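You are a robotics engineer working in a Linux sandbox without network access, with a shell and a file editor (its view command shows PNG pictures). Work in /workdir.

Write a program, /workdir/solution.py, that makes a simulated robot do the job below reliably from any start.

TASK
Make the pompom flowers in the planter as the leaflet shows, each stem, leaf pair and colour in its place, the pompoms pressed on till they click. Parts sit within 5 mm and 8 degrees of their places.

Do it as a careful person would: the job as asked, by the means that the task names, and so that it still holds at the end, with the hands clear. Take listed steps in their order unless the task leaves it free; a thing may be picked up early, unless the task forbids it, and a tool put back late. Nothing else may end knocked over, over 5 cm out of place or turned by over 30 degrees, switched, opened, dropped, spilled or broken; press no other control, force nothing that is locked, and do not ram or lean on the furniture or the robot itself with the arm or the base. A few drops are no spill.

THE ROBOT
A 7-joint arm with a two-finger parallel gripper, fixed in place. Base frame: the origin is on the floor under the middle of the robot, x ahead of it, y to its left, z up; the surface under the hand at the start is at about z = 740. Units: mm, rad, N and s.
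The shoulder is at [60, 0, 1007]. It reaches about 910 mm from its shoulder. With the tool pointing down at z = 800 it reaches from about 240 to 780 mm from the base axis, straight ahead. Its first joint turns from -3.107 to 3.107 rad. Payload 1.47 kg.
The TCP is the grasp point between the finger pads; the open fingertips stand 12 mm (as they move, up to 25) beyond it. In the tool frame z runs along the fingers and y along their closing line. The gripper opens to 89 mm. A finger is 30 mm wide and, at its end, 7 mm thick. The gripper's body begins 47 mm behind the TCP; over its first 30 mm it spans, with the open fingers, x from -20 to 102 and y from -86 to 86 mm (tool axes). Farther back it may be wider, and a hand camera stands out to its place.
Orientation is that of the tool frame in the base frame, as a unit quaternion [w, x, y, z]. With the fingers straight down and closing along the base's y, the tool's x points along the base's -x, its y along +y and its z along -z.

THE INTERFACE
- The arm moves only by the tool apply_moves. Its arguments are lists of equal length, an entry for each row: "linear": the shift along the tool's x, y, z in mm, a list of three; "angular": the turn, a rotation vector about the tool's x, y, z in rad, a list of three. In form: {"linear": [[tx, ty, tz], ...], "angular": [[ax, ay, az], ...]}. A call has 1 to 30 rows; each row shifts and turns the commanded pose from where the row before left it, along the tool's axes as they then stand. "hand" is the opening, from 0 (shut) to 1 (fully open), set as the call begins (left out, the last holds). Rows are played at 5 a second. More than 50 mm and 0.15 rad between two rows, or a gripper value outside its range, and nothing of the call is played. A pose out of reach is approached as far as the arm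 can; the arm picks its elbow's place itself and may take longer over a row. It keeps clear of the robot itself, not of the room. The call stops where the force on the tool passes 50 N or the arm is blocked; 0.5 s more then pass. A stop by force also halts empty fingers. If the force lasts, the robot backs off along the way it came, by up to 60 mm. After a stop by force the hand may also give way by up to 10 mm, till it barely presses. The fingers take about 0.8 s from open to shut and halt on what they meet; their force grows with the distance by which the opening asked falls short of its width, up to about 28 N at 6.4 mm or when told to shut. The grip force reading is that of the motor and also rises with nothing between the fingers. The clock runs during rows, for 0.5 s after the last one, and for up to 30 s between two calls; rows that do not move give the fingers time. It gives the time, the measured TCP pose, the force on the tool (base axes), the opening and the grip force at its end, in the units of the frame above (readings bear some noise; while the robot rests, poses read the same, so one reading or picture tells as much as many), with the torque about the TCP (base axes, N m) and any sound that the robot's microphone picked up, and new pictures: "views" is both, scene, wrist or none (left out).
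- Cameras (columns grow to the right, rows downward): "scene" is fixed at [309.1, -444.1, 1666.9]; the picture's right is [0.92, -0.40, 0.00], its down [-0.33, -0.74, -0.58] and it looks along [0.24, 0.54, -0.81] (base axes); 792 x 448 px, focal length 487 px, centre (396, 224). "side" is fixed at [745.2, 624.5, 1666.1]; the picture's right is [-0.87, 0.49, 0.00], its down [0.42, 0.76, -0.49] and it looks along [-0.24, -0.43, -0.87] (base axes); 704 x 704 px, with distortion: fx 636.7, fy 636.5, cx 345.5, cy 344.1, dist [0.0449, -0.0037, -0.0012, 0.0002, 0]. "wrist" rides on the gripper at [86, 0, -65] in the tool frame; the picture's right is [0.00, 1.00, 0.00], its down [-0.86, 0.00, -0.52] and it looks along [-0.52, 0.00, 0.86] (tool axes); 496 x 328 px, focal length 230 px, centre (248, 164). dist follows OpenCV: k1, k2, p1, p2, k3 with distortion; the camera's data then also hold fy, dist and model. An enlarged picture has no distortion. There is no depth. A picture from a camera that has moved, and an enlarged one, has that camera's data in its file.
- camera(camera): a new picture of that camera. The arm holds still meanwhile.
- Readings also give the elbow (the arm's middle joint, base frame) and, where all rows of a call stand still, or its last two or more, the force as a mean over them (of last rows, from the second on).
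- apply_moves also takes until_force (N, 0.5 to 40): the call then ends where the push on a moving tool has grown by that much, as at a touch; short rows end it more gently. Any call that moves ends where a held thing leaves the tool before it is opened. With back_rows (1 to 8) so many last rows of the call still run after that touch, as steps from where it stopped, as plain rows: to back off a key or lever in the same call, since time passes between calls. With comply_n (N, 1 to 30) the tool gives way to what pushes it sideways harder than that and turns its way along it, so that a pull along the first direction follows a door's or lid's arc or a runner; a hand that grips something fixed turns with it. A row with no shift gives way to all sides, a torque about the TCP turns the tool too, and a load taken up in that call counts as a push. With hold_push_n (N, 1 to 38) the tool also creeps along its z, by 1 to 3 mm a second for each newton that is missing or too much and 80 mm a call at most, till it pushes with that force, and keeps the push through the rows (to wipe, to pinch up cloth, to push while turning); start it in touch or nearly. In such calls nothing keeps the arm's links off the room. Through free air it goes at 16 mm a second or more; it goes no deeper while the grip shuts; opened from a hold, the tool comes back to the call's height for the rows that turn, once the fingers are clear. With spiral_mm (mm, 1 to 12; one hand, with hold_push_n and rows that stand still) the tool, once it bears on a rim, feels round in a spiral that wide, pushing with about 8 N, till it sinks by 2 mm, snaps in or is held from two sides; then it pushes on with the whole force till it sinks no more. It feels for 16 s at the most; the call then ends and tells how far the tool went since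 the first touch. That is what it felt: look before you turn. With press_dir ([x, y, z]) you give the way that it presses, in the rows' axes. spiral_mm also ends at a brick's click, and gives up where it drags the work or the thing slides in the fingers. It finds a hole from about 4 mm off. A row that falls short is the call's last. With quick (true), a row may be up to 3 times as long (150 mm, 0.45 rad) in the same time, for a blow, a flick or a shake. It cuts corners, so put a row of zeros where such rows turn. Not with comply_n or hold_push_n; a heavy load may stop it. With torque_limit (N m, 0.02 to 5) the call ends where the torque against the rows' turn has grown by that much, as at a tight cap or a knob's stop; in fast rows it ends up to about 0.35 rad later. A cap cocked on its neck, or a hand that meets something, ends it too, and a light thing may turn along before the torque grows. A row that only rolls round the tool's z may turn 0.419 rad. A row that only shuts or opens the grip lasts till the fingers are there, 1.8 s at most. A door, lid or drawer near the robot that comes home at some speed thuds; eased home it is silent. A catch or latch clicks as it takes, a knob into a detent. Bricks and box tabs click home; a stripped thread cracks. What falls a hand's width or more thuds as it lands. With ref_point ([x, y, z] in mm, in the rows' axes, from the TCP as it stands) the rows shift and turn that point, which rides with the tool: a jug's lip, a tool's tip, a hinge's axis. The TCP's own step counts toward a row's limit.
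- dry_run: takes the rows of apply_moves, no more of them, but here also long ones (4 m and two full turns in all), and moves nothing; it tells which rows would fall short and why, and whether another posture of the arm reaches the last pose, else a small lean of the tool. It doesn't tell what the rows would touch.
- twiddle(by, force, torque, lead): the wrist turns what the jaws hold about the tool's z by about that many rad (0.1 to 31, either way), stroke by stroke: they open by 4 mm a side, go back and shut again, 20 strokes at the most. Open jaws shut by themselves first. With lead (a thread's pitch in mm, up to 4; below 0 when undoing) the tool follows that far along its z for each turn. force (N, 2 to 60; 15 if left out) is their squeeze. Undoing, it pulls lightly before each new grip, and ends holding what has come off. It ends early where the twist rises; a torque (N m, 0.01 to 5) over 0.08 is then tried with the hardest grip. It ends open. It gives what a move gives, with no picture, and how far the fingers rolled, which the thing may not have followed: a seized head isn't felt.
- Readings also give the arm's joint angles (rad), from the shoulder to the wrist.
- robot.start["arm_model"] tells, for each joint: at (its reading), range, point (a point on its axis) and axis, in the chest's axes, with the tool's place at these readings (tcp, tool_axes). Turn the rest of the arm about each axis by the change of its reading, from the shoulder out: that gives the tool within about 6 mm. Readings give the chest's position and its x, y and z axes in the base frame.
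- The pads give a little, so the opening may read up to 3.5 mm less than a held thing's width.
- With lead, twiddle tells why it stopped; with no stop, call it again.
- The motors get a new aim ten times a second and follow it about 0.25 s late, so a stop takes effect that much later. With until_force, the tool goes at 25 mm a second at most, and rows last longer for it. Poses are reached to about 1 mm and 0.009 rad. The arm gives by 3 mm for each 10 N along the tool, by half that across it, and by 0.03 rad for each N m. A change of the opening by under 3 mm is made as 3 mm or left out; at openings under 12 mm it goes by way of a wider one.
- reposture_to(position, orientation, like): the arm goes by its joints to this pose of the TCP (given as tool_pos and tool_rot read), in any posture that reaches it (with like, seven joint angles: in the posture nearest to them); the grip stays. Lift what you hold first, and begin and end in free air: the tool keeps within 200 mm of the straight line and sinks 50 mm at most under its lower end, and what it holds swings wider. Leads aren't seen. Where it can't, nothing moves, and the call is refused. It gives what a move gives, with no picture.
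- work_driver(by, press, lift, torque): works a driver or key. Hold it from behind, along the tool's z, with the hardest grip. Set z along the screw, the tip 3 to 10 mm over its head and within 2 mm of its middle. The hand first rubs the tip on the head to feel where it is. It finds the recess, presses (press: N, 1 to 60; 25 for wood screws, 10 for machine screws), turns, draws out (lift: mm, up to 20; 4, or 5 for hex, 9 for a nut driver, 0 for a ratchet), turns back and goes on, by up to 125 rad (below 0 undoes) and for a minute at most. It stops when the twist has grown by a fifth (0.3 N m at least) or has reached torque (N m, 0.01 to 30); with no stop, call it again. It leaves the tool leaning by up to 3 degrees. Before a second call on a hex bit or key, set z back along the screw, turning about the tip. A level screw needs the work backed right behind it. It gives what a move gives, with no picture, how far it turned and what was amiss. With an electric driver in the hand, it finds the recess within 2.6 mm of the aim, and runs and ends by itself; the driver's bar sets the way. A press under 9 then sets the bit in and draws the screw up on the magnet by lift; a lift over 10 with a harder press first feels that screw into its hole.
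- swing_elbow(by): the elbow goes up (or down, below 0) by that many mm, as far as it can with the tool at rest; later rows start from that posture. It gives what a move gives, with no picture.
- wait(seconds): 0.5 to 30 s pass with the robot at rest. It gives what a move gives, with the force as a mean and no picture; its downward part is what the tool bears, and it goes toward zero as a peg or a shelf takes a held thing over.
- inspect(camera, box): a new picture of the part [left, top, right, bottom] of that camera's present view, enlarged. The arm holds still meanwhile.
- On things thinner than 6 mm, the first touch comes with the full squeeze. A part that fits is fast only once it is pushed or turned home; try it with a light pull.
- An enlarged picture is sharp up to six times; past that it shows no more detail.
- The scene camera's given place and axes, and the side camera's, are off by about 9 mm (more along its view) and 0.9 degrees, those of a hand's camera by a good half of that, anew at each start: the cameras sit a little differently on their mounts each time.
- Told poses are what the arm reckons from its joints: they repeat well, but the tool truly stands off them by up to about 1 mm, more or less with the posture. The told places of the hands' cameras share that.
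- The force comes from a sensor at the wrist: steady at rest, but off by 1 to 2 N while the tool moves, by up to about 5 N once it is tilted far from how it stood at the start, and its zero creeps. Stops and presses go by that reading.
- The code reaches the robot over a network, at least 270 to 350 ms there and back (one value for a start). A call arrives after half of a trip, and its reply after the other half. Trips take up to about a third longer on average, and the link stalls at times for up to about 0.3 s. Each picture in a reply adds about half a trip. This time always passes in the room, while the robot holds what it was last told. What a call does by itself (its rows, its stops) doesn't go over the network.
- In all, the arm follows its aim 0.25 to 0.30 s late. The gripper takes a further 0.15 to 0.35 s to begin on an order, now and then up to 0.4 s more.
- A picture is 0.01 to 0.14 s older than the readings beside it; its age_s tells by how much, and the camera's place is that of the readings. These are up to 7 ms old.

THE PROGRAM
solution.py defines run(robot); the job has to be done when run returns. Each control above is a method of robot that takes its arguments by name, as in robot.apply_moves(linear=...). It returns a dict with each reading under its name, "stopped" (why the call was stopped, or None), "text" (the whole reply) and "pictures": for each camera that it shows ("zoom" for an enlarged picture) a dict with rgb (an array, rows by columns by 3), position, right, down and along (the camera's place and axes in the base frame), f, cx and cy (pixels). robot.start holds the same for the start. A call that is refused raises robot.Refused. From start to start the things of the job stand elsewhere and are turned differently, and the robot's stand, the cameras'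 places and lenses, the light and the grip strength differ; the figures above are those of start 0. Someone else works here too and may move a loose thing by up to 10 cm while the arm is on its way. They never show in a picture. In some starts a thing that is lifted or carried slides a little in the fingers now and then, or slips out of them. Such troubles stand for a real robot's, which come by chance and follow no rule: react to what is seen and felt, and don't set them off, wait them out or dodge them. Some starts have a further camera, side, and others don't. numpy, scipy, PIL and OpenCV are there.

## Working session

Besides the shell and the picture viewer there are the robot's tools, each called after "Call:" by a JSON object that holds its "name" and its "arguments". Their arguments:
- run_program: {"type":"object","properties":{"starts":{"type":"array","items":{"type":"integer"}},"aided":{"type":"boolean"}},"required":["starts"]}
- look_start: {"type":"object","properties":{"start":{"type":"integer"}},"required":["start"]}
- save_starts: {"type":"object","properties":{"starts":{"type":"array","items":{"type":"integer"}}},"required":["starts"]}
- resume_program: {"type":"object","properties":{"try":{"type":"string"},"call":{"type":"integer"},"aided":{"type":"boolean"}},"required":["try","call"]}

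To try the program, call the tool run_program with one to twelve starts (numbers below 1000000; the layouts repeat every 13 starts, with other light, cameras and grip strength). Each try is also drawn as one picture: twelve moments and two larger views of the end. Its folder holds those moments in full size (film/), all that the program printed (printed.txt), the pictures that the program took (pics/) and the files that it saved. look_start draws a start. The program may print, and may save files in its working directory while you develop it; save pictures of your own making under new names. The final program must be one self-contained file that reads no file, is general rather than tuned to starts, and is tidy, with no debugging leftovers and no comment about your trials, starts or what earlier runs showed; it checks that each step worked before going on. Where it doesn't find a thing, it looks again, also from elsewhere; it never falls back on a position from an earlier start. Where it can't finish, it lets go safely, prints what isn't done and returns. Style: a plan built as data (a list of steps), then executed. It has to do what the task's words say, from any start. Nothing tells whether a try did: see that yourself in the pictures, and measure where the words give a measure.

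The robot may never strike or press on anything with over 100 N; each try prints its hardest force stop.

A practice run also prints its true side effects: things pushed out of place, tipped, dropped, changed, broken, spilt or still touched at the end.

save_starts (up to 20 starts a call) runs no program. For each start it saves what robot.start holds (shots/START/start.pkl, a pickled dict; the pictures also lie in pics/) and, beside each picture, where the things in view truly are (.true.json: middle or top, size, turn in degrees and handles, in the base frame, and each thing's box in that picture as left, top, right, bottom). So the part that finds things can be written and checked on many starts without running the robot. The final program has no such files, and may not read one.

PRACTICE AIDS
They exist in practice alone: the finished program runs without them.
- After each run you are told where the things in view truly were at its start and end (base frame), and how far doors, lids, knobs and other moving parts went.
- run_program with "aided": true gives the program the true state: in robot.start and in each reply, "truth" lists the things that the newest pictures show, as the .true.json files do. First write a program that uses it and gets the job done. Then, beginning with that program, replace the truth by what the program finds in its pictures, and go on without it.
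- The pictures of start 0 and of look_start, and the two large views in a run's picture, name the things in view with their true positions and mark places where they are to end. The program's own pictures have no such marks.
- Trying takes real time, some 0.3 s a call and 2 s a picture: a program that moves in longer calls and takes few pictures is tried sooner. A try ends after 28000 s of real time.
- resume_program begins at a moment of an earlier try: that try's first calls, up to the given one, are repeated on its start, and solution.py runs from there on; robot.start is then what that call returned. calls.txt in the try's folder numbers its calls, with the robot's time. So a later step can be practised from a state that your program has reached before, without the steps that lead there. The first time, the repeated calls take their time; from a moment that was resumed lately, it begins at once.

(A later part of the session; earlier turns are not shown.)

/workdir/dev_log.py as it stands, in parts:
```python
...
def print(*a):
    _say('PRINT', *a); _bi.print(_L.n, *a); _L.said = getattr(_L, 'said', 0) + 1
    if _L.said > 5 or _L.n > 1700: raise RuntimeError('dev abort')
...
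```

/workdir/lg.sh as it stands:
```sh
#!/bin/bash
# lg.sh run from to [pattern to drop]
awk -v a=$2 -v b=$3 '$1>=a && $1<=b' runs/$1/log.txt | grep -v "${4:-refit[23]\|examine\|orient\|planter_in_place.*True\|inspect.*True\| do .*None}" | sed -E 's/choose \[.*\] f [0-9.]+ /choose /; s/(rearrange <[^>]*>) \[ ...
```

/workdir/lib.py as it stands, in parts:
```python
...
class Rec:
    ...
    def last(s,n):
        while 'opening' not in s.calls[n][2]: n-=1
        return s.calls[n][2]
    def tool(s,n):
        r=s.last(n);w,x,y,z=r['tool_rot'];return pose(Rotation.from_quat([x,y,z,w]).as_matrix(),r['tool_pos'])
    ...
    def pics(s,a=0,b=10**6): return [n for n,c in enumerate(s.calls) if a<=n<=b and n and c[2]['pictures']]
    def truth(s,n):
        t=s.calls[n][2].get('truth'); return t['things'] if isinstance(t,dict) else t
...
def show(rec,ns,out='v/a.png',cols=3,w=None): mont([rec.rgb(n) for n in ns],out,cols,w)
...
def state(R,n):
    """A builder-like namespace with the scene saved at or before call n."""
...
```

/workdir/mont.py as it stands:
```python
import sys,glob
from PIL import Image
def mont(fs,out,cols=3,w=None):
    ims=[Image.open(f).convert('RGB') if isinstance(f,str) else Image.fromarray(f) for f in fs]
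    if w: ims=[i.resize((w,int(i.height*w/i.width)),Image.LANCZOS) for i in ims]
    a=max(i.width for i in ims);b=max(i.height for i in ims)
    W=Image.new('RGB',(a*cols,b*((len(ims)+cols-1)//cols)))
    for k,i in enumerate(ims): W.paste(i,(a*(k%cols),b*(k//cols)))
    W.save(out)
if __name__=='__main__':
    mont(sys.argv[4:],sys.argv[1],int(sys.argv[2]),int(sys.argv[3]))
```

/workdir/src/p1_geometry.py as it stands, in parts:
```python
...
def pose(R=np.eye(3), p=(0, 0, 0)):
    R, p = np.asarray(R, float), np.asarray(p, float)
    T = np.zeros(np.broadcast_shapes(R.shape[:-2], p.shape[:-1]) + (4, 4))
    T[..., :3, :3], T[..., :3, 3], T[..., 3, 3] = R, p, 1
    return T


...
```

Call:
{"name": "run_program", "arguments": {"starts": [1,2,4,6,8,9,11,7], "aided": true}}

```text
start 1: the program ran to its end; ended at 2635 s after 1153 calls; force stops 0; side effects: none; picture: runs/022_start1/film.png
truly, at the start (base frame, mm): wooden planter middle [573.0, -73.0, 765.0], turned 21.0 degrees; medium stem middle [566.0, 232.0, 807.0], turned -90.0 degrees; leaf pair middle [649.0, 302.0, 755.0], turned 166.0 degrees; long stem middle [734.0, 231.0, 823.0], turned -90.0 degrees; leaf pair middle [648.0, 160.0, 749.0], turned -176.0 degrees; short stem middle [678.0, 231.0, 790.0], turned -90.0 degrees; long stem middle [510.0, 232.0, 823.0], turned -90.0 degrees; leaf pair middle [584.0, 379.0, 756.0], turned 94.0 degrees; medium stem middle [622.0, 231.0, 807.0], turned -90.0 degrees; leaf pair middle [506.0, 300.0, 756.0], turned 28.0 degrees; pompom head middle [571.0, -395.0, 766.0], turned -156.0 degrees; pompom head middle [706.0, -429.0, 766.0], turned 89.0 degrees; pompom head middle [673.0, -248.0, 766.0], turned -77.0 degrees; pompom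 head middle [615.0, -305.0, 766.0], turned -39.0 degrees; pompom head middle [467.0, -421.0, 766.0], turned -141.0 degrees; stem board middle [623.0, 291.0, 754.0], turned -90.0 degrees
truly, at the end (base frame, mm): wooden planter middle [573.0, -73.0, 765.0], turned 21.0 degrees; medium stem middle [689.0, -28.0, 827.0], turned -111.0 degrees; leaf pair middle [515.0, -95.0, 847.0], turned -14.0 degrees; long stem middle [515.0, -95.0, 843.0], turned -115.0 degrees; leaf pair middle [457.0, -118.0, 834.0], turned -123.0 degrees; short stem middle [573.0, -73.0, 810.0], turned -110.0 degrees; long stem middle [631.0, -50.0, 843.0], turned -118.0 degrees; leaf pair middle [689.0, -28.0, 834.0], turned 58.0 degrees; medium stem middle [457.0, -118.0, 827.0], turned -135.0 degrees; leaf pair middle [631.0, -50.0, 847.0], turned -16.0 degrees; pompom head middle [689.0, -28.0, 895.0], turned -151.0 degrees; pompom head middle [631.0, -50.0, 928.0], turned 160.0 degrees; pompom head middle [573.0, -73.0, 862.0], turned -56.0 degrees; pompom head middle [515.0, -95.0, 928.0], turned 31.0 degrees; pompom head middle [457.0, -118.0, 895.0], turned -140.0 degrees
246 leaf pair at hole 1: stopped on the way: stopped in row 7: the held thing left the tool; the commanded pose is now the measured one
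321 leaf pair at hole 1: stopped on the way: stopped in row 7: the held thing left the tool; the commanded pose is now the measured one
531 leaf pair at hole 4: stopped on the way: stopped in row 8: the held thing left the tool; the commanded pose is now the measured one
601 leaf pair at hole 4: the leaf pair isn't where it was
960 red pompom at hole 4: the red pompom isn't seen in its place
1153 All five flowers are built.
dev abort
turns 2 calls 1153 pics 328 sim 2635 real 1493 cpu 129

start 2: the program ran to its end; ended at 2016 s after 928 calls; force stops 0; side effects: none; picture: runs/022_start2/film.png
truly, at the start (base frame, mm): wooden planter middle [511.0, 6.0, 765.0], turned 128.0 degrees; medium stem middle [567.0, 252.0, 807.0], turned -90.0 degrees; leaf pair middle [555.0, 385.0, 756.0], turned -142.0 degrees; long stem middle [735.0, 252.0, 823.0], turned -90.0 degrees; leaf pair middle [739.0, 413.0, 756.0], turned 168.0 degrees; short stem middle [679.0, 252.0, 790.0], turned -90.0 degrees; long stem middle [511.0, 252.0, 823.0], turned -90.0 degrees; leaf pair middle [636.0, 351.0, 756.0], turned -126.0 degrees; medium stem middle [623.0, 252.0, 807.0], turned -90.0 degrees; leaf pair middle [466.0, 425.0, 750.0], turned 146.0 degrees; pompom head middle [623.0, -245.0, 766.0], turned 110.0 degrees; pompom head middle [657.0, -350.0, 767.0], turned 68.0 degrees; pompom head middle [723.0, -207.0, 766.0], turned 170.0 degrees; pompom head middle [531.0, -198.0, 766.0], turned -178.0 degrees; pompom head middle [521.0, -294.0, 766.0], turned -112.0 degrees; pompom board middle [623.0, -277.0, 750.0], turned -89.0 degrees
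truly, at the end (base frame, mm): wooden planter middle [511.0, 6.0, 765.0], turned 128.0 degrees; medium stem middle [436.0, 104.0, 827.0], turned -94.0 degrees; leaf pair middle [587.0, -92.0, 834.0], turned 164.0 degrees; long stem middle [549.0, -43.0, 843.0], turned -121.0 degrees; leaf pair middle [549.0, -43.0, 847.0], turned 93.0 degrees; short stem middle [511.0, 6.0, 810.0], turned -122.0 degrees; long stem middle [473.0, 55.0, 843.0], turned -120.0 degrees; leaf pair middle [474.0, 55.0, 847.0], turned 94.0 degrees; medium stem middle [587.0, -92.0, 827.0], turned -140.0 degrees; leaf pair middle [436.0, 104.0, 834.0], turned -16.0 degrees; pompom head middle [436.0, 104.0, 895.0], turned -163.0 degrees; pompom head middle [345.0, -386.0, 761.0], turned 84.0 degrees; pompom head middle [511.0, 6.0, 862.0], turned 178.0 degrees; pompom head middle [531.0, -198.0, 766.0], turned -178.0 degrees; pompom head middle [587.0, -92.0, 895.0], turned 6.0 degrees; pompom board middle [623.0, -277.0, 750.0], turned -89.0 degrees
16 short stem at hole 3: the planter isn't seen
302 leaf pair at hole 5: the leaf pair doesn't come up: stopped in row 10: the held thing left the tool; the commanded pose is now the measured one
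482 leaf pair at hole 4: the leaf pair can't be lined up with its place
535 leaf pair at hole 4: the leaf pair isn't where it was
873 pink pompom at hole 2: the pink pompom doesn't go on
928 pink pompom at hole 2: stopped on the way: stopped in row 5: the held thing left the tool; the commanded pose is now the measured one
dev abort
turns 3 calls 928 pics 270 sim 2015 real 1174 cpu 101

start 4: the program ran to its end; ended at 3306 s after 1371 calls; force stops 0; side effects: flowers head4 is still touched; picture: runs/022_start4/film.png
truly, at the start (base frame, mm): wooden planter middle [493.0, -163.0, 765.0], turned -176.0 degrees; medium stem middle [570.0, 104.0, 807.0], turned -70.0 degrees; leaf pair middle [469.0, 264.0, 749.0], turned 26.0 degrees; long stem middle [728.0, 160.0, 823.0], turned -70.0 degrees; leaf pair middle [716.0, 263.0, 756.0], turned -84.0 degrees; short stem middle [675.0, 142.0, 790.0], turned -70.0 degrees; long stem middle [517.0, 86.0, 823.0], turned -70.0 degrees; leaf pair middle [572.0, 38.0, 749.0], turned -163.0 degrees; medium stem middle [623.0, 123.0, 807.0], turned -70.0 degrees; leaf pair middle [633.0, 269.0, 756.0], turned 121.0 degrees; pompom head middle [611.0, -338.0, 766.0], turned -163.0 degrees; pompom head middle [502.0, -388.0, 766.0], turned -166.0 degrees; pompom head middle [604.0, -413.0, 766.0], turned 174.0 degrees; pompom head middle [491.0, -631.0, 761.0], turned 175.0 degrees; pompom head middle [692.0, -417.0, 766.0], turned 133.0 degrees; pompom board middle [613.0, -421.0, 750.0], turned -93.0 degrees
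truly, at the end (base frame, mm): wooden planter middle [493.0, -163.0, 765.0], turned -176.0 degrees; medium stem middle [617.0, -154.0, 827.0], turned -85.0 degrees; leaf pair middle [431.0, -168.0, 848.0], turned -31.0 degrees; long stem middle [432.0, -168.0, 843.0], turned -118.0 degrees; leaf pair middle [555.0, -159.0, 847.0], turned 150.0 degrees; short stem middle [493.0, -163.0, 810.0], turned -85.0 degrees; long stem middle [555.0, -159.0, 843.0], turned -108.0 degrees; leaf pair middle [370.0, -173.0, 834.0], turned 38.0 degrees; medium stem middle [370.0, -173.0, 827.0], turned -108.0 degrees; leaf pair middle [617.0, -154.0, 834.0], turned 39.0 degrees; pompom head middle [617.0, -154.0, 895.0], turned -148.0 degrees; pompom head middle [502.0, -388.0, 766.0], turned -166.0 degrees; pompom head middle [493.0, -163.0, 862.0], turned -172.0 degrees; pompom head middle [491.0, -631.0, 761.0], turned 175.0 degrees; pompom head middle [368.0, -172.0, 924.0], turned -129.0 degrees; pompom board middle [613.0, -421.0, 750.0], turned -93.0 degrees
351 leaf pair at hole 2: the fingers missed the leaf pair
747 orange pompom at hole 5: the orange pompom can't be stood up
915 orange pompom at hole 5: the orange pompom can't be stood up
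1063 orange pompom at hole 5: the orange pompom can't be stood up
1211 orange pompom at hole 5: the orange pompom can't be stood up
1371 orange pompom at hole 5: the orange pompom doesn't go on
dev abort
turns 3 calls 1371 pics 336 sim 3306 real 1818 cpu 119

start 6: the program ran to its end; ended at 198 s after 90 calls; force stops 0; side effects: none; picture: runs/022_start6/film.png
truly, at the start (base frame, mm): wooden planter middle [531.0, 50.0, 765.0], turned 54.0 degrees; medium stem middle [565.0, 291.0, 807.0], turned -86.0 degrees; leaf pair middle [580.0, 439.0, 756.0], turned 134.0 degrees; long stem middle [733.0, 304.0, 823.0], turned -86.0 degrees; leaf pair middle [492.0, 407.0, 756.0], turned 73.0 degrees; short stem middle [677.0, 299.0, 790.0], turned -86.0 degrees; long stem middle [509.0, 287.0, 823.0], turned -86.0 degrees; leaf pair middle [520.0, 322.0, 756.0], turned 7.0 degrees; medium stem middle [621.0, 295.0, 807.0], turned -86.0 degrees; leaf pair middle [735.0, 376.0, 756.0], turned 176.0 degrees; pompom head middle [592.0, -224.0, 766.0], turned -16.0 degrees; pompom head middle [708.0, -94.0, 761.0], turned 177.0 degrees; pompom head middle [656.0, -292.0, 766.0], turned -169.0 degrees; pompom head middle [731.0, -218.0, 766.0], turned -21.0 degrees; pompom head middle [513.0, -390.0, 761.0], turned 172.0 degrees; stem board middle [617.0, 355.0, 754.0], turned -86.0 degrees
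truly, at the end (base frame, mm): wooden planter middle [531.0, 50.0, 765.0], turned 54.0 degrees; medium stem middle [565.0, 291.0, 807.0], turned -86.0 degrees; leaf pair middle [580.0, 439.0, 756.0], turned 134.0 degrees; long stem middle [733.0, 304.0, 823.0], turned -86.0 degrees; leaf pair middle [492.0, 407.0, 756.0], turned 73.0 degrees; short stem middle [677.0, 299.0, 790.0], turned -86.0 degrees; long stem middle [509.0, 287.0, 823.0], turned -86.0 degrees; leaf pair middle [520.0, 322.0, 756.0], turned 7.0 degrees; medium stem middle [621.0, 295.0, 807.0], turned -86.0 degrees; leaf pair middle [735.0, 376.0, 756.0], turned 176.0 degrees; pompom head middle [592.0, -224.0, 766.0], turned -16.0 degrees; pompom head middle [708.0, -94.0, 761.0], turned 177.0 degrees; pompom head middle [656.0, -292.0, 766.0], turned -169.0 degrees; pompom head middle [731.0, -218.0, 766.0], turned -21.0 degrees; pompom head middle [513.0, -390.0, 761.0], turned 172.0 degrees; stem board middle [617.0, 355.0, 754.0], turned -86.0 degrees
16 short stem at hole 3: the planter isn't seen
32 short stem at hole 3: the planter isn't seen
46 short stem at hole 3: the planter isn't seen
60 short stem at hole 3: the planter isn't seen
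76 short stem at hole 3: the planter isn't seen
90 short stem at hole 3: the planter isn't seen
dev abort
turns 0 calls 90 pics 27 sim 197 real 90 cpu 8

start 8: the program ran to its end; ended at 2593 s after 1083 calls; force stops 0; side effects: none; picture: runs/022_start8/film.png
truly, at the start (base frame, mm): wooden planter middle [552.0, 69.0, 765.0], turned -56.0 degrees; medium stem middle [549.0, 301.0, 807.0], turned -87.0 degrees; leaf pair middle [703.0, 463.0, 756.0], turned -123.0 degrees; long stem middle [716.0, 308.0, 823.0], turned -87.0 degrees; leaf pair middle [624.0, 435.0, 756.0], turned 15.0 degrees; short stem middle [660.0, 306.0, 790.0], turned -87.0 degrees; long stem middle [493.0, 298.0, 823.0], turned -87.0 degrees; leaf pair middle [582.0, 370.0, 756.0], turned 121.0 degrees; medium stem middle [605.0, 303.0, 807.0], turned -87.0 degrees; leaf pair middle [517.0, 433.0, 756.0], turned 94.0 degrees; pompom head middle [730.0, -73.0, 761.0], turned -166.0 degrees; pompom head middle [603.0, -271.0, 766.0], turned 142.0 degrees; pompom head middle [542.0, -107.0, 761.0], turned -135.0 degrees; pompom head middle [374.0, -349.0, 761.0], turned 157.0 degrees; pompom head middle [555.0, -463.0, 761.0], turned 112.0 degrees; stem board middle [602.0, 363.0, 754.0], turned -87.0 degrees
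truly, at the end (base frame, mm): wooden planter middle [552.0, 69.0, 765.0], turned -56.0 degrees; medium stem middle [483.0, 172.0, 827.0], turned -98.0 degrees; leaf pair middle [586.0, 18.0, 847.0], turned -90.0 degrees; long stem middle [586.0, 18.0, 843.0], turned -124.0 degrees; leaf pair middle [517.0, 121.0, 847.0], turned 89.0 degrees; short stem middle [552.0, 69.0, 810.0], turned -112.0 degrees; long stem middle [517.0, 121.0, 843.0], turned -103.0 degrees; leaf pair middle [621.0, -34.0, 834.0], turned 158.0 degrees; medium stem middle [621.0, -34.0, 827.0], turned -123.0 degrees; leaf pair middle [483.0, 172.0, 834.0], turned -19.0 degrees; pompom head middle [483.0, 172.0, 895.0], turned 8.0 degrees; pompom head middle [517.0, 121.0, 928.0], turned -174.0 degrees; pompom head middle [552.0, 69.0, 862.0], turned -152.0 degrees; pompom head middle [586.0, 18.0, 928.0], turned 44.0 degrees; pompom head middle [621.0, -34.0, 895.0], turned 21.0 degrees; stem board middle [600.0, 366.0, 754.0], turned -88.0 degrees
411 leaf pair at hole 4: the leaf pair can't be lined up with its place
847 orange pompom at hole 5: the orange pompom doesn't go on
1083 All five flowers are built.
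turns 3 calls 1083 pics 289 sim 2593 real 1519 cpu 110

start 9: the program ran to its end; ended at 2062 s after 905 calls; force stops 0; side effects: none; picture: runs/022_start9/film.png
truly, at the start (base frame, mm): wooden planter middle [536.0, -3.0, 765.0], turned 152.0 degrees; medium stem middle [554.0, 206.0, 807.0], turned -87.0 degrees; leaf pair middle [557.0, 127.0, 749.0], turned -172.0 degrees; long stem middle [722.0, 216.0, 823.0], turned -87.0 degrees; leaf pair middle [640.0, 387.0, 752.0], turned -69.0 degrees; short stem middle [666.0, 213.0, 790.0], turned -87.0 degrees; long stem middle [498.0, 203.0, 823.0], turned -87.0 degrees; leaf pair middle [532.0, 369.0, 756.0], turned 95.0 degrees; medium stem middle [610.0, 210.0, 807.0], turned -87.0 degrees; leaf pair middle [732.0, 346.0, 756.0], turned -153.0 degrees; pompom head middle [517.0, -338.0, 766.0], turned -41.0 degrees; pompom head middle [574.0, -169.0, 761.0], turned 172.0 degrees; pompom head middle [632.0, -402.0, 766.0], turned -24.0 degrees; pompom head middle [791.0, -343.0, 760.0], turned -18.0 degrees; pompom head middle [501.0, -437.0, 766.0], turned 135.0 degrees; pompom board middle [565.0, -377.0, 750.0], turned -96.0 degrees
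truly, at the end (base frame, mm): wooden planter middle [536.0, -3.0, 765.0], turned 152.0 degrees; medium stem middle [427.0, 55.0, 827.0], turned -94.0 degrees; leaf pair middle [646.0, -61.0, 834.0], turned 8.0 degrees; long stem middle [591.0, -32.0, 843.0], turned -165.0 degrees; leaf pair middle [591.0, -32.0, 847.0], turned 116.0 degrees; short stem middle [536.0, -3.0, 810.0], turned -112.0 degrees; long stem middle [482.0, 26.0, 843.0], turned -118.0 degrees; leaf pair middle [427.0, 55.0, 834.0], turned 7.0 degrees; medium stem middle [646.0, -61.0, 827.0], turned -116.0 degrees; leaf pair middle [482.0, 27.0, 847.0], turned -63.0 degrees; pompom head middle [427.0, 55.0, 895.0], turned -59.0 degrees; pompom head middle [482.0, 26.0, 928.0], turned -1.0 degrees; pompom head middle [536.0, -3.0, 862.0], turned 8.0 degrees; pompom head middle [591.0, -32.0, 928.0], turned -67.0 degrees; pompom head middle [646.0, -61.0, 895.0], turned 127.0 degrees; flower leaflet middle [882.0, -9.0, 873.0], turned -91.0 degrees
16 short stem at hole 3: the planter isn't seen
758 red pompom at hole 4: stopped on the way: stopped in row 12: the held thing left the tool; the commanded pose is now the measured one
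905 All five flowers are built.
turns 3 calls 905 pics 257 sim 2062 real 1180 cpu 97

start 11: the program ran to its end; ended at 1769 s after 785 calls; force stops 0; side effects: none; picture: runs/022_start11/film.png
truly, at the start (base frame, mm): wooden planter middle [564.0, 19.0, 765.0], turned -174.0 degrees; medium stem middle [550.0, 307.0, 807.0], turned -90.0 degrees; leaf pair middle [563.0, 237.0, 749.0], turned -178.0 degrees; long stem middle [718.0, 307.0, 823.0], turned -90.0 degrees; leaf pair middle [764.0, 402.0, 750.0], turned 71.0 degrees; short stem middle [662.0, 307.0, 790.0], turned -90.0 degrees; long stem middle [494.0, 306.0, 823.0], turned -90.0 degrees; leaf pair middle [565.0, 492.0, 749.0], turned -154.0 degrees; medium stem middle [606.0, 307.0, 807.0], turned -90.0 degrees; leaf pair middle [474.0, 422.0, 756.0], turned 101.0 degrees; pompom head middle [405.0, -368.0, 760.0], turned -157.0 degrees; pompom head middle [694.0, -214.0, 766.0], turned -94.0 degrees; pompom head middle [518.0, -144.0, 766.0], turned 170.0 degrees; pompom head middle [619.0, -226.0, 766.0], turned 27.0 degrees; pompom head middle [699.0, -132.0, 766.0], turned 175.0 degrees
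truly, at the end (base frame, mm): wooden planter middle [564.0, 19.0, 765.0], turned -174.0 degrees; medium stem middle [688.0, 33.0, 827.0], turned -107.0 degrees; leaf pair middle [441.0, 5.0, 834.0], turned -139.0 degrees; long stem middle [503.0, 12.0, 843.0], turned -108.0 degrees; leaf pair middle [626.0, 26.0, 847.0], turned 151.0 degrees; short stem middle [564.0, 19.0, 810.0], turned -109.0 degrees; long stem middle [626.0, 26.0, 843.0], turned -109.0 degrees; leaf pair middle [503.0, 12.0, 847.0], turned -29.0 degrees; medium stem middle [441.0, 5.0, 827.0], turned -106.0 degrees; leaf pair middle [688.0, 33.0, 834.0], turned 40.0 degrees; pompom head middle [688.0, 33.0, 895.0], turned 43.0 degrees; pompom head middle [626.0, 26.0, 928.0], turned -37.0 degrees; pompom head middle [564.0, 19.0, 862.0], turned 177.0 degrees; pompom head middle [503.0, 12.0, 928.0], turned 74.0 degrees; pompom head middle [441.0, 5.0, 895.0], turned 178.0 degrees
785 All five flowers are built.
turns 3 calls 785 pics 196 sim 1769 real 987 cpu 77

start 7: the program ran to its end; ended at 1290 s after 549 calls; force stops 0; side effects: none; picture: runs/022_start7/film.png
truly, at the start (base frame, mm): wooden planter middle [497.0, 33.0, 765.0], turned 173.0 degrees; medium stem middle [556.0, 306.0, 807.0], turned -80.0 degrees; leaf pair middle [543.0, 359.0, 756.0], turned -10.0 degrees; long stem middle [721.0, 337.0, 823.0], turned -80.0 degrees; leaf pair middle [612.0, 442.0, 756.0], turned -126.0 degrees; short stem middle [666.0, 327.0, 790.0], turned -80.0 degrees; long stem middle [501.0, 296.0, 823.0], turned -80.0 degrees; leaf pair middle [499.0, 451.0, 756.0], turned -89.0 degrees; medium stem middle [611.0, 317.0, 807.0], turned -80.0 degrees;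 leaf pair middle [673.0, 271.0, 750.0], turned 35.0 degrees; pompom head middle [749.0, -201.0, 766.0], turned 98.0 degrees; pompom head middle [488.0, -299.0, 766.0], turned 143.0 degrees; pompom head middle [778.0, -55.0, 761.0], turned 108.0 degrees; pompom head middle [609.0, -246.0, 766.0], turned 148.0 degrees; pompom head middle [627.0, -449.0, 761.0], turned 145.0 degrees
truly, at the end (base frame, mm): wooden planter middle [497.0, 33.0, 765.0], turned 173.0 degrees; medium stem middle [374.0, 48.0, 827.0], turned -99.0 degrees; leaf pair middle [374.0, 48.0, 834.0], turned 26.0 degrees; long stem middle [559.0, 25.0, 843.0], turned -97.0 degrees; leaf pair middle [612.0, 442.0, 756.0], turned -126.0 degrees; short stem middle [497.0, 33.0, 810.0], turned -103.0 degrees; long stem middle [436.0, 40.0, 843.0], turned -110.0 degrees; leaf pair middle [531.0, 389.0, 756.0], turned -86.0 degrees; medium stem middle [620.0, 18.0, 827.0], turned -101.0 degrees; leaf pair middle [411.0, -548.0, 750.0], turned -168.0 degrees; pompom head middle [749.0, -201.0, 766.0], turned 98.0 degrees; pompom head middle [488.0, -299.0, 766.0], turned 143.0 degrees; pompom head middle [778.0, -55.0, 761.0], turned 108.0 degrees; pompom head middle [609.0, -246.0, 766.0], turned 148.0 degrees; pompom head middle [627.0, -449.0, 761.0], turned 145.0 degrees; pompom board middle [616.0, -240.0, 750.0], turned -90.0 degrees
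16 short stem at hole 3: the planter isn't seen
291 leaf pair at hole 5: stopped on the way: stopped in row 2: the held thing left the tool; the commanded pose is now the measured one
343 leaf pair at hole 5: the leaf pair isn't where it was
400 leaf pair at hole 5: no clear way
494 leaf pair at hole 5: the leaf pair can't be taken where it lies
549 leaf pair at hole 5: no clear way
dev abort
turns 0 calls 549 pics 197 sim 1289 real 680 cpu 91
```

```bash
cd /workdir && ./lg.sh 022_start7 270 549 'refit[23]\|examine\|orient\|planter_in\|inspect\|check_row' | head -70
```

```text
 272 602 refit1 share 1.00 len 81 moved [ 0.3 -0.8 -0.1] turned [-0.2 0.6 -2.1] <leaf pair [375. 47.8 834.9] tilt 0.6 yaw 26 err[ 1. -0.2 0.9] tilt 1 dyaw -0.2>
 272 602 == advance leaf pair@2 
 278 618 locate leaf pair -> <leaf pair [674. 271.4 750.4] tilt 0.0 yaw -146 err[1. 0.4 0.4] tilt 0 dyaw -0.7> (from 272, cpu 1.1)
 278 618 choose -> None (from 278)
 278 618 choose -> <grip w67 o84 cost 1.2 at [ 0. 0. 26.8] axis [ 0. 0. -100.]> (from 278)
 283 632 refit1 share 0.97 len 176 moved [-0.2 -0.5 -0. ] turned [0. 0. 0.1] <leaf pair [673.8 270.9 750.4] tilt 0.0 yaw -146 err[ 0.8 -0.1 0.4] tilt 0 dyaw -0.5>
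 289 643 take <leaf pair [674. 271.4 750.4] tilt 0.0 yaw -146 err[ -0. -0.6 -50.6] tilt 0 dyaw -0.7> <grip w67 o84 cost 1.2 at [ 0. 0. 26.8] axis [ 0. 0. -100.]> -> None (from 278)
 291 652 ! [ 334.6 -379.4 945.4] F [-1.5, 0.4, 0.1] op 27.6 stopped in row 2: the held thing left the tool; the commanded pose is now the measured one heard: thud
 291 652 lay_down RAISED Trouble('stopped on the way: stopped in row 2: the held thing left the tool; the commanded pose is now the measured one')
 291 652 rearrange <leaf pair [674. 271.4 750.4] tilt 0.0 yaw -146 err[ 62. -170.6 -5.6] tilt 0 dyaw -19.7> RAISED Trouble('stopped on the way: stopped in row 2: the held thing left the tool
 291 652 PRINT leaf pair at hole 5: stopped on the way: stopped in row 2: the held thing left the tool; the commanded pose is now the measured one
 297 661 free -> None (from 291)
 331 748 survey -> None (from 297, cpu 8.8)
 331 748 == advance leaf pair@2 
 337 763 locate leaf pair -> <leaf pair [500.1 450.6 756.4] tilt 0.0 yaw -90 err[0.1 0.6 0.4] tilt 0 dyaw -0.8> (from 331)
 337 763 choose -> <grip w17 o34 cost 0.7 at [-7. 0. 27.] axis [ -0. 0. -100.]> (from 337)
 343 781 refit1 share 0.00 len 140 moved [0. 0. 0.] turned [0. 0. 0.] <leaf pair [500.1 450.6 756.4] tilt 0.0 yaw -90 err[-30.9 61.6 0.4] tilt 0 dyaw -3.8>
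 343 781 take <leaf pair [500.1 450.6 756.4] tilt 0.0 yaw -90 err[-30.9 61.6 0.4] tilt 0 dyaw -3.8> <grip w17 o34 cost 0.7 at [-7. 0. 27.] axis [ -0. 0. -100.]> RAISED Trouble("the leaf pair
 343 781 PRINT leaf pair at hole 5: the leaf pair isn't where it was
 349 795 free -> None (from 343)
 391 902 survey -> None (from 349, cpu 10.4)
 391 902 == advance leaf pair@2 
 398 925 locate leaf pair -> <leaf pair [ 411.2 -547.1 750.4] tilt 0.0 yaw -168 err[0.2 0.9 0.4] tilt 0 dyaw 0.3> (from 391, cpu 1.0)
 398 925 choose -> None (from 398)
 398 925 choose -> <grip w67 o84 cost 2.3 at [-1.9 -0. 31.1] axis [-26. -0. -97.]> (from 398)
 400 928 take <leaf pair [ 411.2 -547.1 750.4] tilt 0.0 yaw -168 err[0.2 0.9 0.4] tilt 0 dyaw 0.3> <grip w67 o84 cost 2.3 at [-1.9 -0. 31.1] axis [-26. -0. -97.]> RAISED Trouble('no clear wa
 400 928 rearrange <leaf pair [ 411.2 -547.1 750.4] tilt 0.0 yaw -168 err[0.2 0.9 0.4] tilt 0 dyaw 0.3> RAISED Trouble('no clear way')
 400 928 PRINT leaf pair at hole 5: no clear way
 406 935 free -> None (from 400)
 444 1033 survey -> None (from 406, cpu 9.1)
 444 1033 == advance leaf pair@2 
 490 1154 survey -> None (from 448, cpu 10.5)
 494 1161 locate leaf pair -> <leaf pair [ 409.6 -550.7 745.3] tilt 96.3 yaw 156 err[-1.4 -2.7 -4.7] tilt 0 dyaw -35.6> (from 444, cpu 13.8)
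 494 1161 choose -> None (from 494)
 494 1161 choose -> None (from 494)
 494 1161 rearrange <leaf pair [ 409.6 -550.7 745.3] tilt 96.3 yaw 156 err[-1.4 -2.7 -4.7] tilt 0 dyaw -35.6> RAISED Trouble("the leaf pair can't be taken where it lies")
 494 1161 PRINT leaf pair at hole 5: the leaf pair can't be taken where it lies
 500 1170 free -> None (from 494)
 543 1275 survey -> None (from 500, cpu 8.4)
 543 1275 == advance leaf pair@2 
 547 1286 locate leaf pair -> <leaf pair [ 411.2 -547.1 750.4] tilt 0.0 yaw 12 err[0.2 0.9 0.4] tilt 0 dyaw 0.3> (from 543)
 547 1286 choose -> None (from 547)
 547 1286 choose -> <grip w67 o84 cost 2.3 at [-1.9 0. 31.1] axis [-26. 0. -97.]> (from 547)
 549 1289 take <leaf pair [ 411.2 -547.1 750.4] tilt 0.0 yaw 12 err[0.2 0.9 0.4] tilt 0 dyaw 0.3> <grip w67 o84 cost 2.3 at [-1.9 0. 31.1] axis [-26. 0. -97.]> RAISED Trouble('no clear way')
 549 1289 rearrange <leaf pair [ 411.2 -547.1 750.4] tilt 0.0 yaw 12 err[0.2 0.9 0.4] tilt 0 dyaw 0.3> RAISED Trouble('no clear way')
 549 1289 PRINT leaf pair at hole 5: no clear way
 549 1289 Traceback (most recent call last):
```

```bash
cd /workdir && grep -h "left the tool" runs/022_start*/log.txt | grep '!' | cut -c1-120; for s in 1 2 9; do echo == $s; grep -n "take \|PRINT" runs/022_start$s/log.txt | grep -B1 "left the tool" | grep take | sed -E 's/ +/ /g' | cut -c1-220; done; cat > t31.py <<'E'
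exec(open('lib.py').read())
R=Rec('022_start7');b=state(R,545)
for w in b.scene.walls: print(w.pose[:3,3]-200*w.pose[:3,0],w.pose[:3,0])
print([(t.kind.name,t.centre) for t in b.scene.loose+b.scene.boards+b.scene.leaflet])
show(R,R.pics(283,283)+R.pics(543,547)+R.pics(490,494),w=400,cols=4)
E
python t31.py 2>&1 | cut -c1-600 | head -20
```

```text
 246   533    ! [514.  286.9 979.5] F [0.0, 0.3, -0.1] op 0.0 stopped in row 7: the held thing left the tool; the comman
 321   711    ! [425.3 294.3 979.5] F [-0.5, -0.3, -0.4] op 0.0 stopped in row 7: the held thing left the tool; the comm
 531  1212    ! [625.6 286.1 967. ] F [-0.7, -0.1, -0.1] op 0.0 stopped in row 8: the held thing left the tool; the comm
 302   635    ! [559.1 389.8 822.4] F [0.2, -0.3, 0.5] op 0.0 stopped in row 10: the held thing left the tool; the comma
 928  2015    ! [ 329.7 -380.1  837.9] F [-0.8, -0.1, 0.4] op 23.5 stopped in row 5: the held thing left the tool; the c
 291   652    ! [ 334.6 -379.4  945.4] F [-1.5, 0.4, 0.1] op 27.6 stopped in row 2: the held thing left the tool; the co
 758  1734    ! [ 650.7 -306.3  949.3] F [1.1, -0.2, -0.1] op 0.0 stopped in row 12: the held thing left the tool; the c
== 1
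93: 245 531 take <leaf pair [505.1 302.8 756.4] tilt 0.0 yaw -152 err[ 0.1 0.8 -49.6] tilt 0 dyaw 0.1> <grip w17 o34 cost 0.9 at [ 7. 0. 27.] axis [ -0. 0. -100.]> -> None (from 234, cpu 0.1)
124: 320 709 take <leaf pair [402.6 294.9 750.4] tilt 0.0 yaw -115 err[ 0.6 0.9 -50.6] tilt 1 dyaw 0.8> <grip w17 o34 cost 0.7 at [-7. 0. 27.] axis [ -0. 0. -100.]> -> None (from 309, cpu 0.1)
213: 530 1209 take <leaf pair [648.9 304.5 754.7] tilt 90.6 yaw 166 err[ 0.9 -0.5 -49.3] tilt 90 dyaw -0.0> <grip w67 o84 cost 3.6 at [ 3.9 -0. 28. ] axis [-71. -0. -71.]> -> None (from 519, cpu 0.1)
== 2
98: 269 561 take <leaf pair [465. 425.2 750.4] tilt 0.0 yaw -34 err[ -2. 0.2 -50.6] tilt 0 dyaw -0.3> <grip w17 o34 cost 0.8 at [-7. 0. 27.] axis [ -0. 0. -100.]> -> None (from 256, cpu 0.1)
112: 302 635 take <leaf pair [554. 384.8 756.4] tilt 0.0 yaw 38 err[-3. -3.2 0.4] tilt 0 dyaw -0.6> <grip w17 o34 cost 0.7 at [-7. -0. 27.] axis [ 0. -0. -100.]> RAISED Trouble("the leaf pair doesn't come up: stopped in 
449: 925 2000 take <pink pompom [323.8 400.7 760. ] tilt 98.5 err[ -0.2 -0.3 -51. ] tilt 91> <grip w40 o58 cost 1.9 at [-17.3 0. 24.8] axis [ 87. 0. -50.]> -> None (from 914, cpu 0.1)
== 9
343: 757 1730 take <red pompom [ 791.4 -343.1 760.5] tilt 179.7 err[ 0.4 -0.1 -49.5] tilt 180> <grip w40 o58 cost 1.3 at [-10. 0. -6.5] axis [50. 0. 87.]> -> None (from 745, cpu 0.1)
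[592.5 715.  740. ] [0. 1. 0.]
[ 592.5 -580.   740. ] [-0. -1.  0.]
[995.   67.5 740. ] [ 1. -0.  0.]
[('pink pompom', array([ 488.68, -297.37,  764.  ])), ('yellow pompom', array([ 750.96, -199.94,  764.  ])), ('red pompom', array([ 611.45, -245.32,  764.  ])), ('orange pompom', array([ 627.48, -445.78,  764.  ])), ('leaf pair', array([612.88, 441.81, 756.44])), ('leaf pair', array([531.69, 388.96, 756.44])), ('leaf pair', array([ 411.49, -546.99,  750.44])), ('stem board', array([600.82, 375.41, 742.99])), ('pompom board', array([ 616.75, -238.86,  742.99])), ('leaflet', array([938.83,  80.  , 835.06]))]
```

View /workdir/runs/022_start7/film.png

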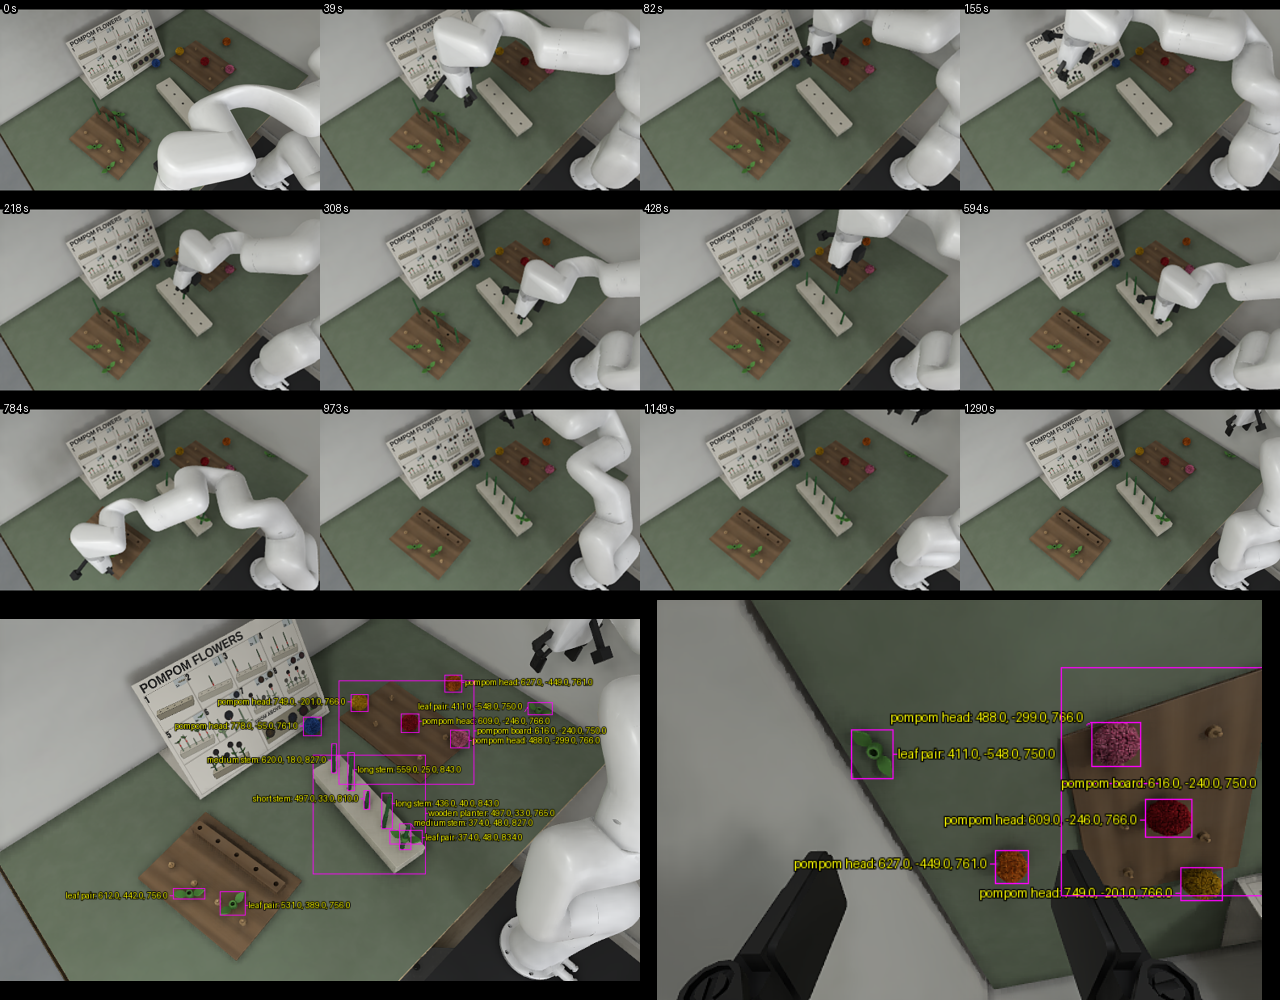

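```bash
cd /workdir && cat > t32.py <<'E'
exec(open('lib.py').read())
for run in sys.argv[1:]:
    R=Rec(run)
    for n,(name,kw,r) in enumerate(R.calls):
        if 'left the tool' in (r.get('stopped') or ''):
            print(run,n,'rows',len(kw['linear']),r['stopped'][:20],'from',R.tool(n-1)[:3,3],'to',R.tool(n)[:3,3],'t',R.last(n-1)['t'],r['t'],'op',R.last(n-1)['opening'],R.last(n-1)['gripper_force'],[l for l in r['text'].splitlines() if l.startswith('heard')])
            k=max(i for i in range(n) if R.calls[i][1].get('hand')==0); print('   gripped at',k,R.last(k)['t'],R.tool(k)[:3,3],'force',R.last(k+1)['gripper_force'])
            def snap(ns):
                d={}
                for m in ns:
                    for t in R.truth(m) or []: d[(t['name'],tuple(np.round(np.array(t['centre'])/4)))]=t
                return d
            a=snap(R.pics(0,k));b=snap(R.pics(n,n+45))
            print('   new',[(t['name'],t['centre'],t['tilt']) for key,t in b.items() if key not in a][:3])
E
python t32.py 022_start1 022_start2 022_start7 022_start9 018_start10 2>&1 | cut -c1-300
```

```text
022_start1 246 rows 20 stopped in row 7: th from [498.9 298.5 823.2] to [514.  286.9 979.5] t 530.7 533.1 op 16.7 27.6 []
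   gripped at 243 526.8 [498.7 298.1 773.4] force 28.2
   new [('leaf pair', [403.0, 294.0, 750.0], 0)]
022_start1 321 rows 22 stopped in row 7: th from [406.  300.9 816.8] to [425.3 294.3 979.5] t 708.6 711.0 op 16.7 4.5 ['heard: thud']
   gripped at 318 704.5 [405.8 301.1 766.7] force 28.3
   new [('leaf pair', [408.0, 350.0, 749.0], 90)]
022_start1 531 rows 21 stopped in row 8: th from [645.9 291.7 822.4] to [625.6 286.1 967. ] t 1209.3 1212.0 op 67.5 28.0 ['heard: thud']
   gripped at 528 1205.4 [646.2 291.6 772.4] force 28.2
   new [('leaf pair', [704.0, 375.0, 755.0], 90)]
022_start2 302 rows 10 stopped in row 10: t from [559.4 389.3 773.4] to [559.1 389.8 822.4] t 632.5 635.0 op 16.8 25.9 []
   gripped at 300 631.4 [559.4 389.4 773.4] force 25.9
   new [('leaf pair', [557.0, 388.0, 756.0], 0)]
022_start2 928 rows 8 stopped in row 5: th from [ 327.9 -380.3  965.5] to [ 329.7 -380.1  837.9] t 2009.6 2015.4 op 40.5 26.1 []
   gripped at 923 1995.6 [316.6 405.6 771.5] force 25.6
   new []
022_start7 291 rows 9 stopped in row 2: th from [ 335.2 -380.9  974.9] to [ 334.6 -379.4  945.4] t 650.1 652.1 op 66.3 24.0 ['heard: thud']
   gripped at 287 639.0 [673.8 271.1 766.2] force 28.2
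   new [('leaf pair', [411.0, -548.0, 750.0], 0)]
022_start9 758 rows 22 stopped in row 12: t from [ 788.4 -338.9  819.4] to [ 650.7 -306.3  949.3] t 1730.2 1733.6 op 41.0 27.8 ['heard: thud']
   gripped at 755 1725.9 [ 787.9 -338.3  769.8] force 27.8
   new [('pompom head', [575.0, -256.0, 761.0], 90)]
018_start10 560 rows 23 stopped in row 19: t from [ 588.4 -367.4  823.8] to [505.  -94.6 992.9] t 1243.3 1247.9 op 41.0 27.9 ['heard: thud']
   gripped at 557 1239.3 [ 589.1 -367.6  772.8] force 27.5
   new [('pompom head', [589.0, -168.0, 761.0], 147)]
```

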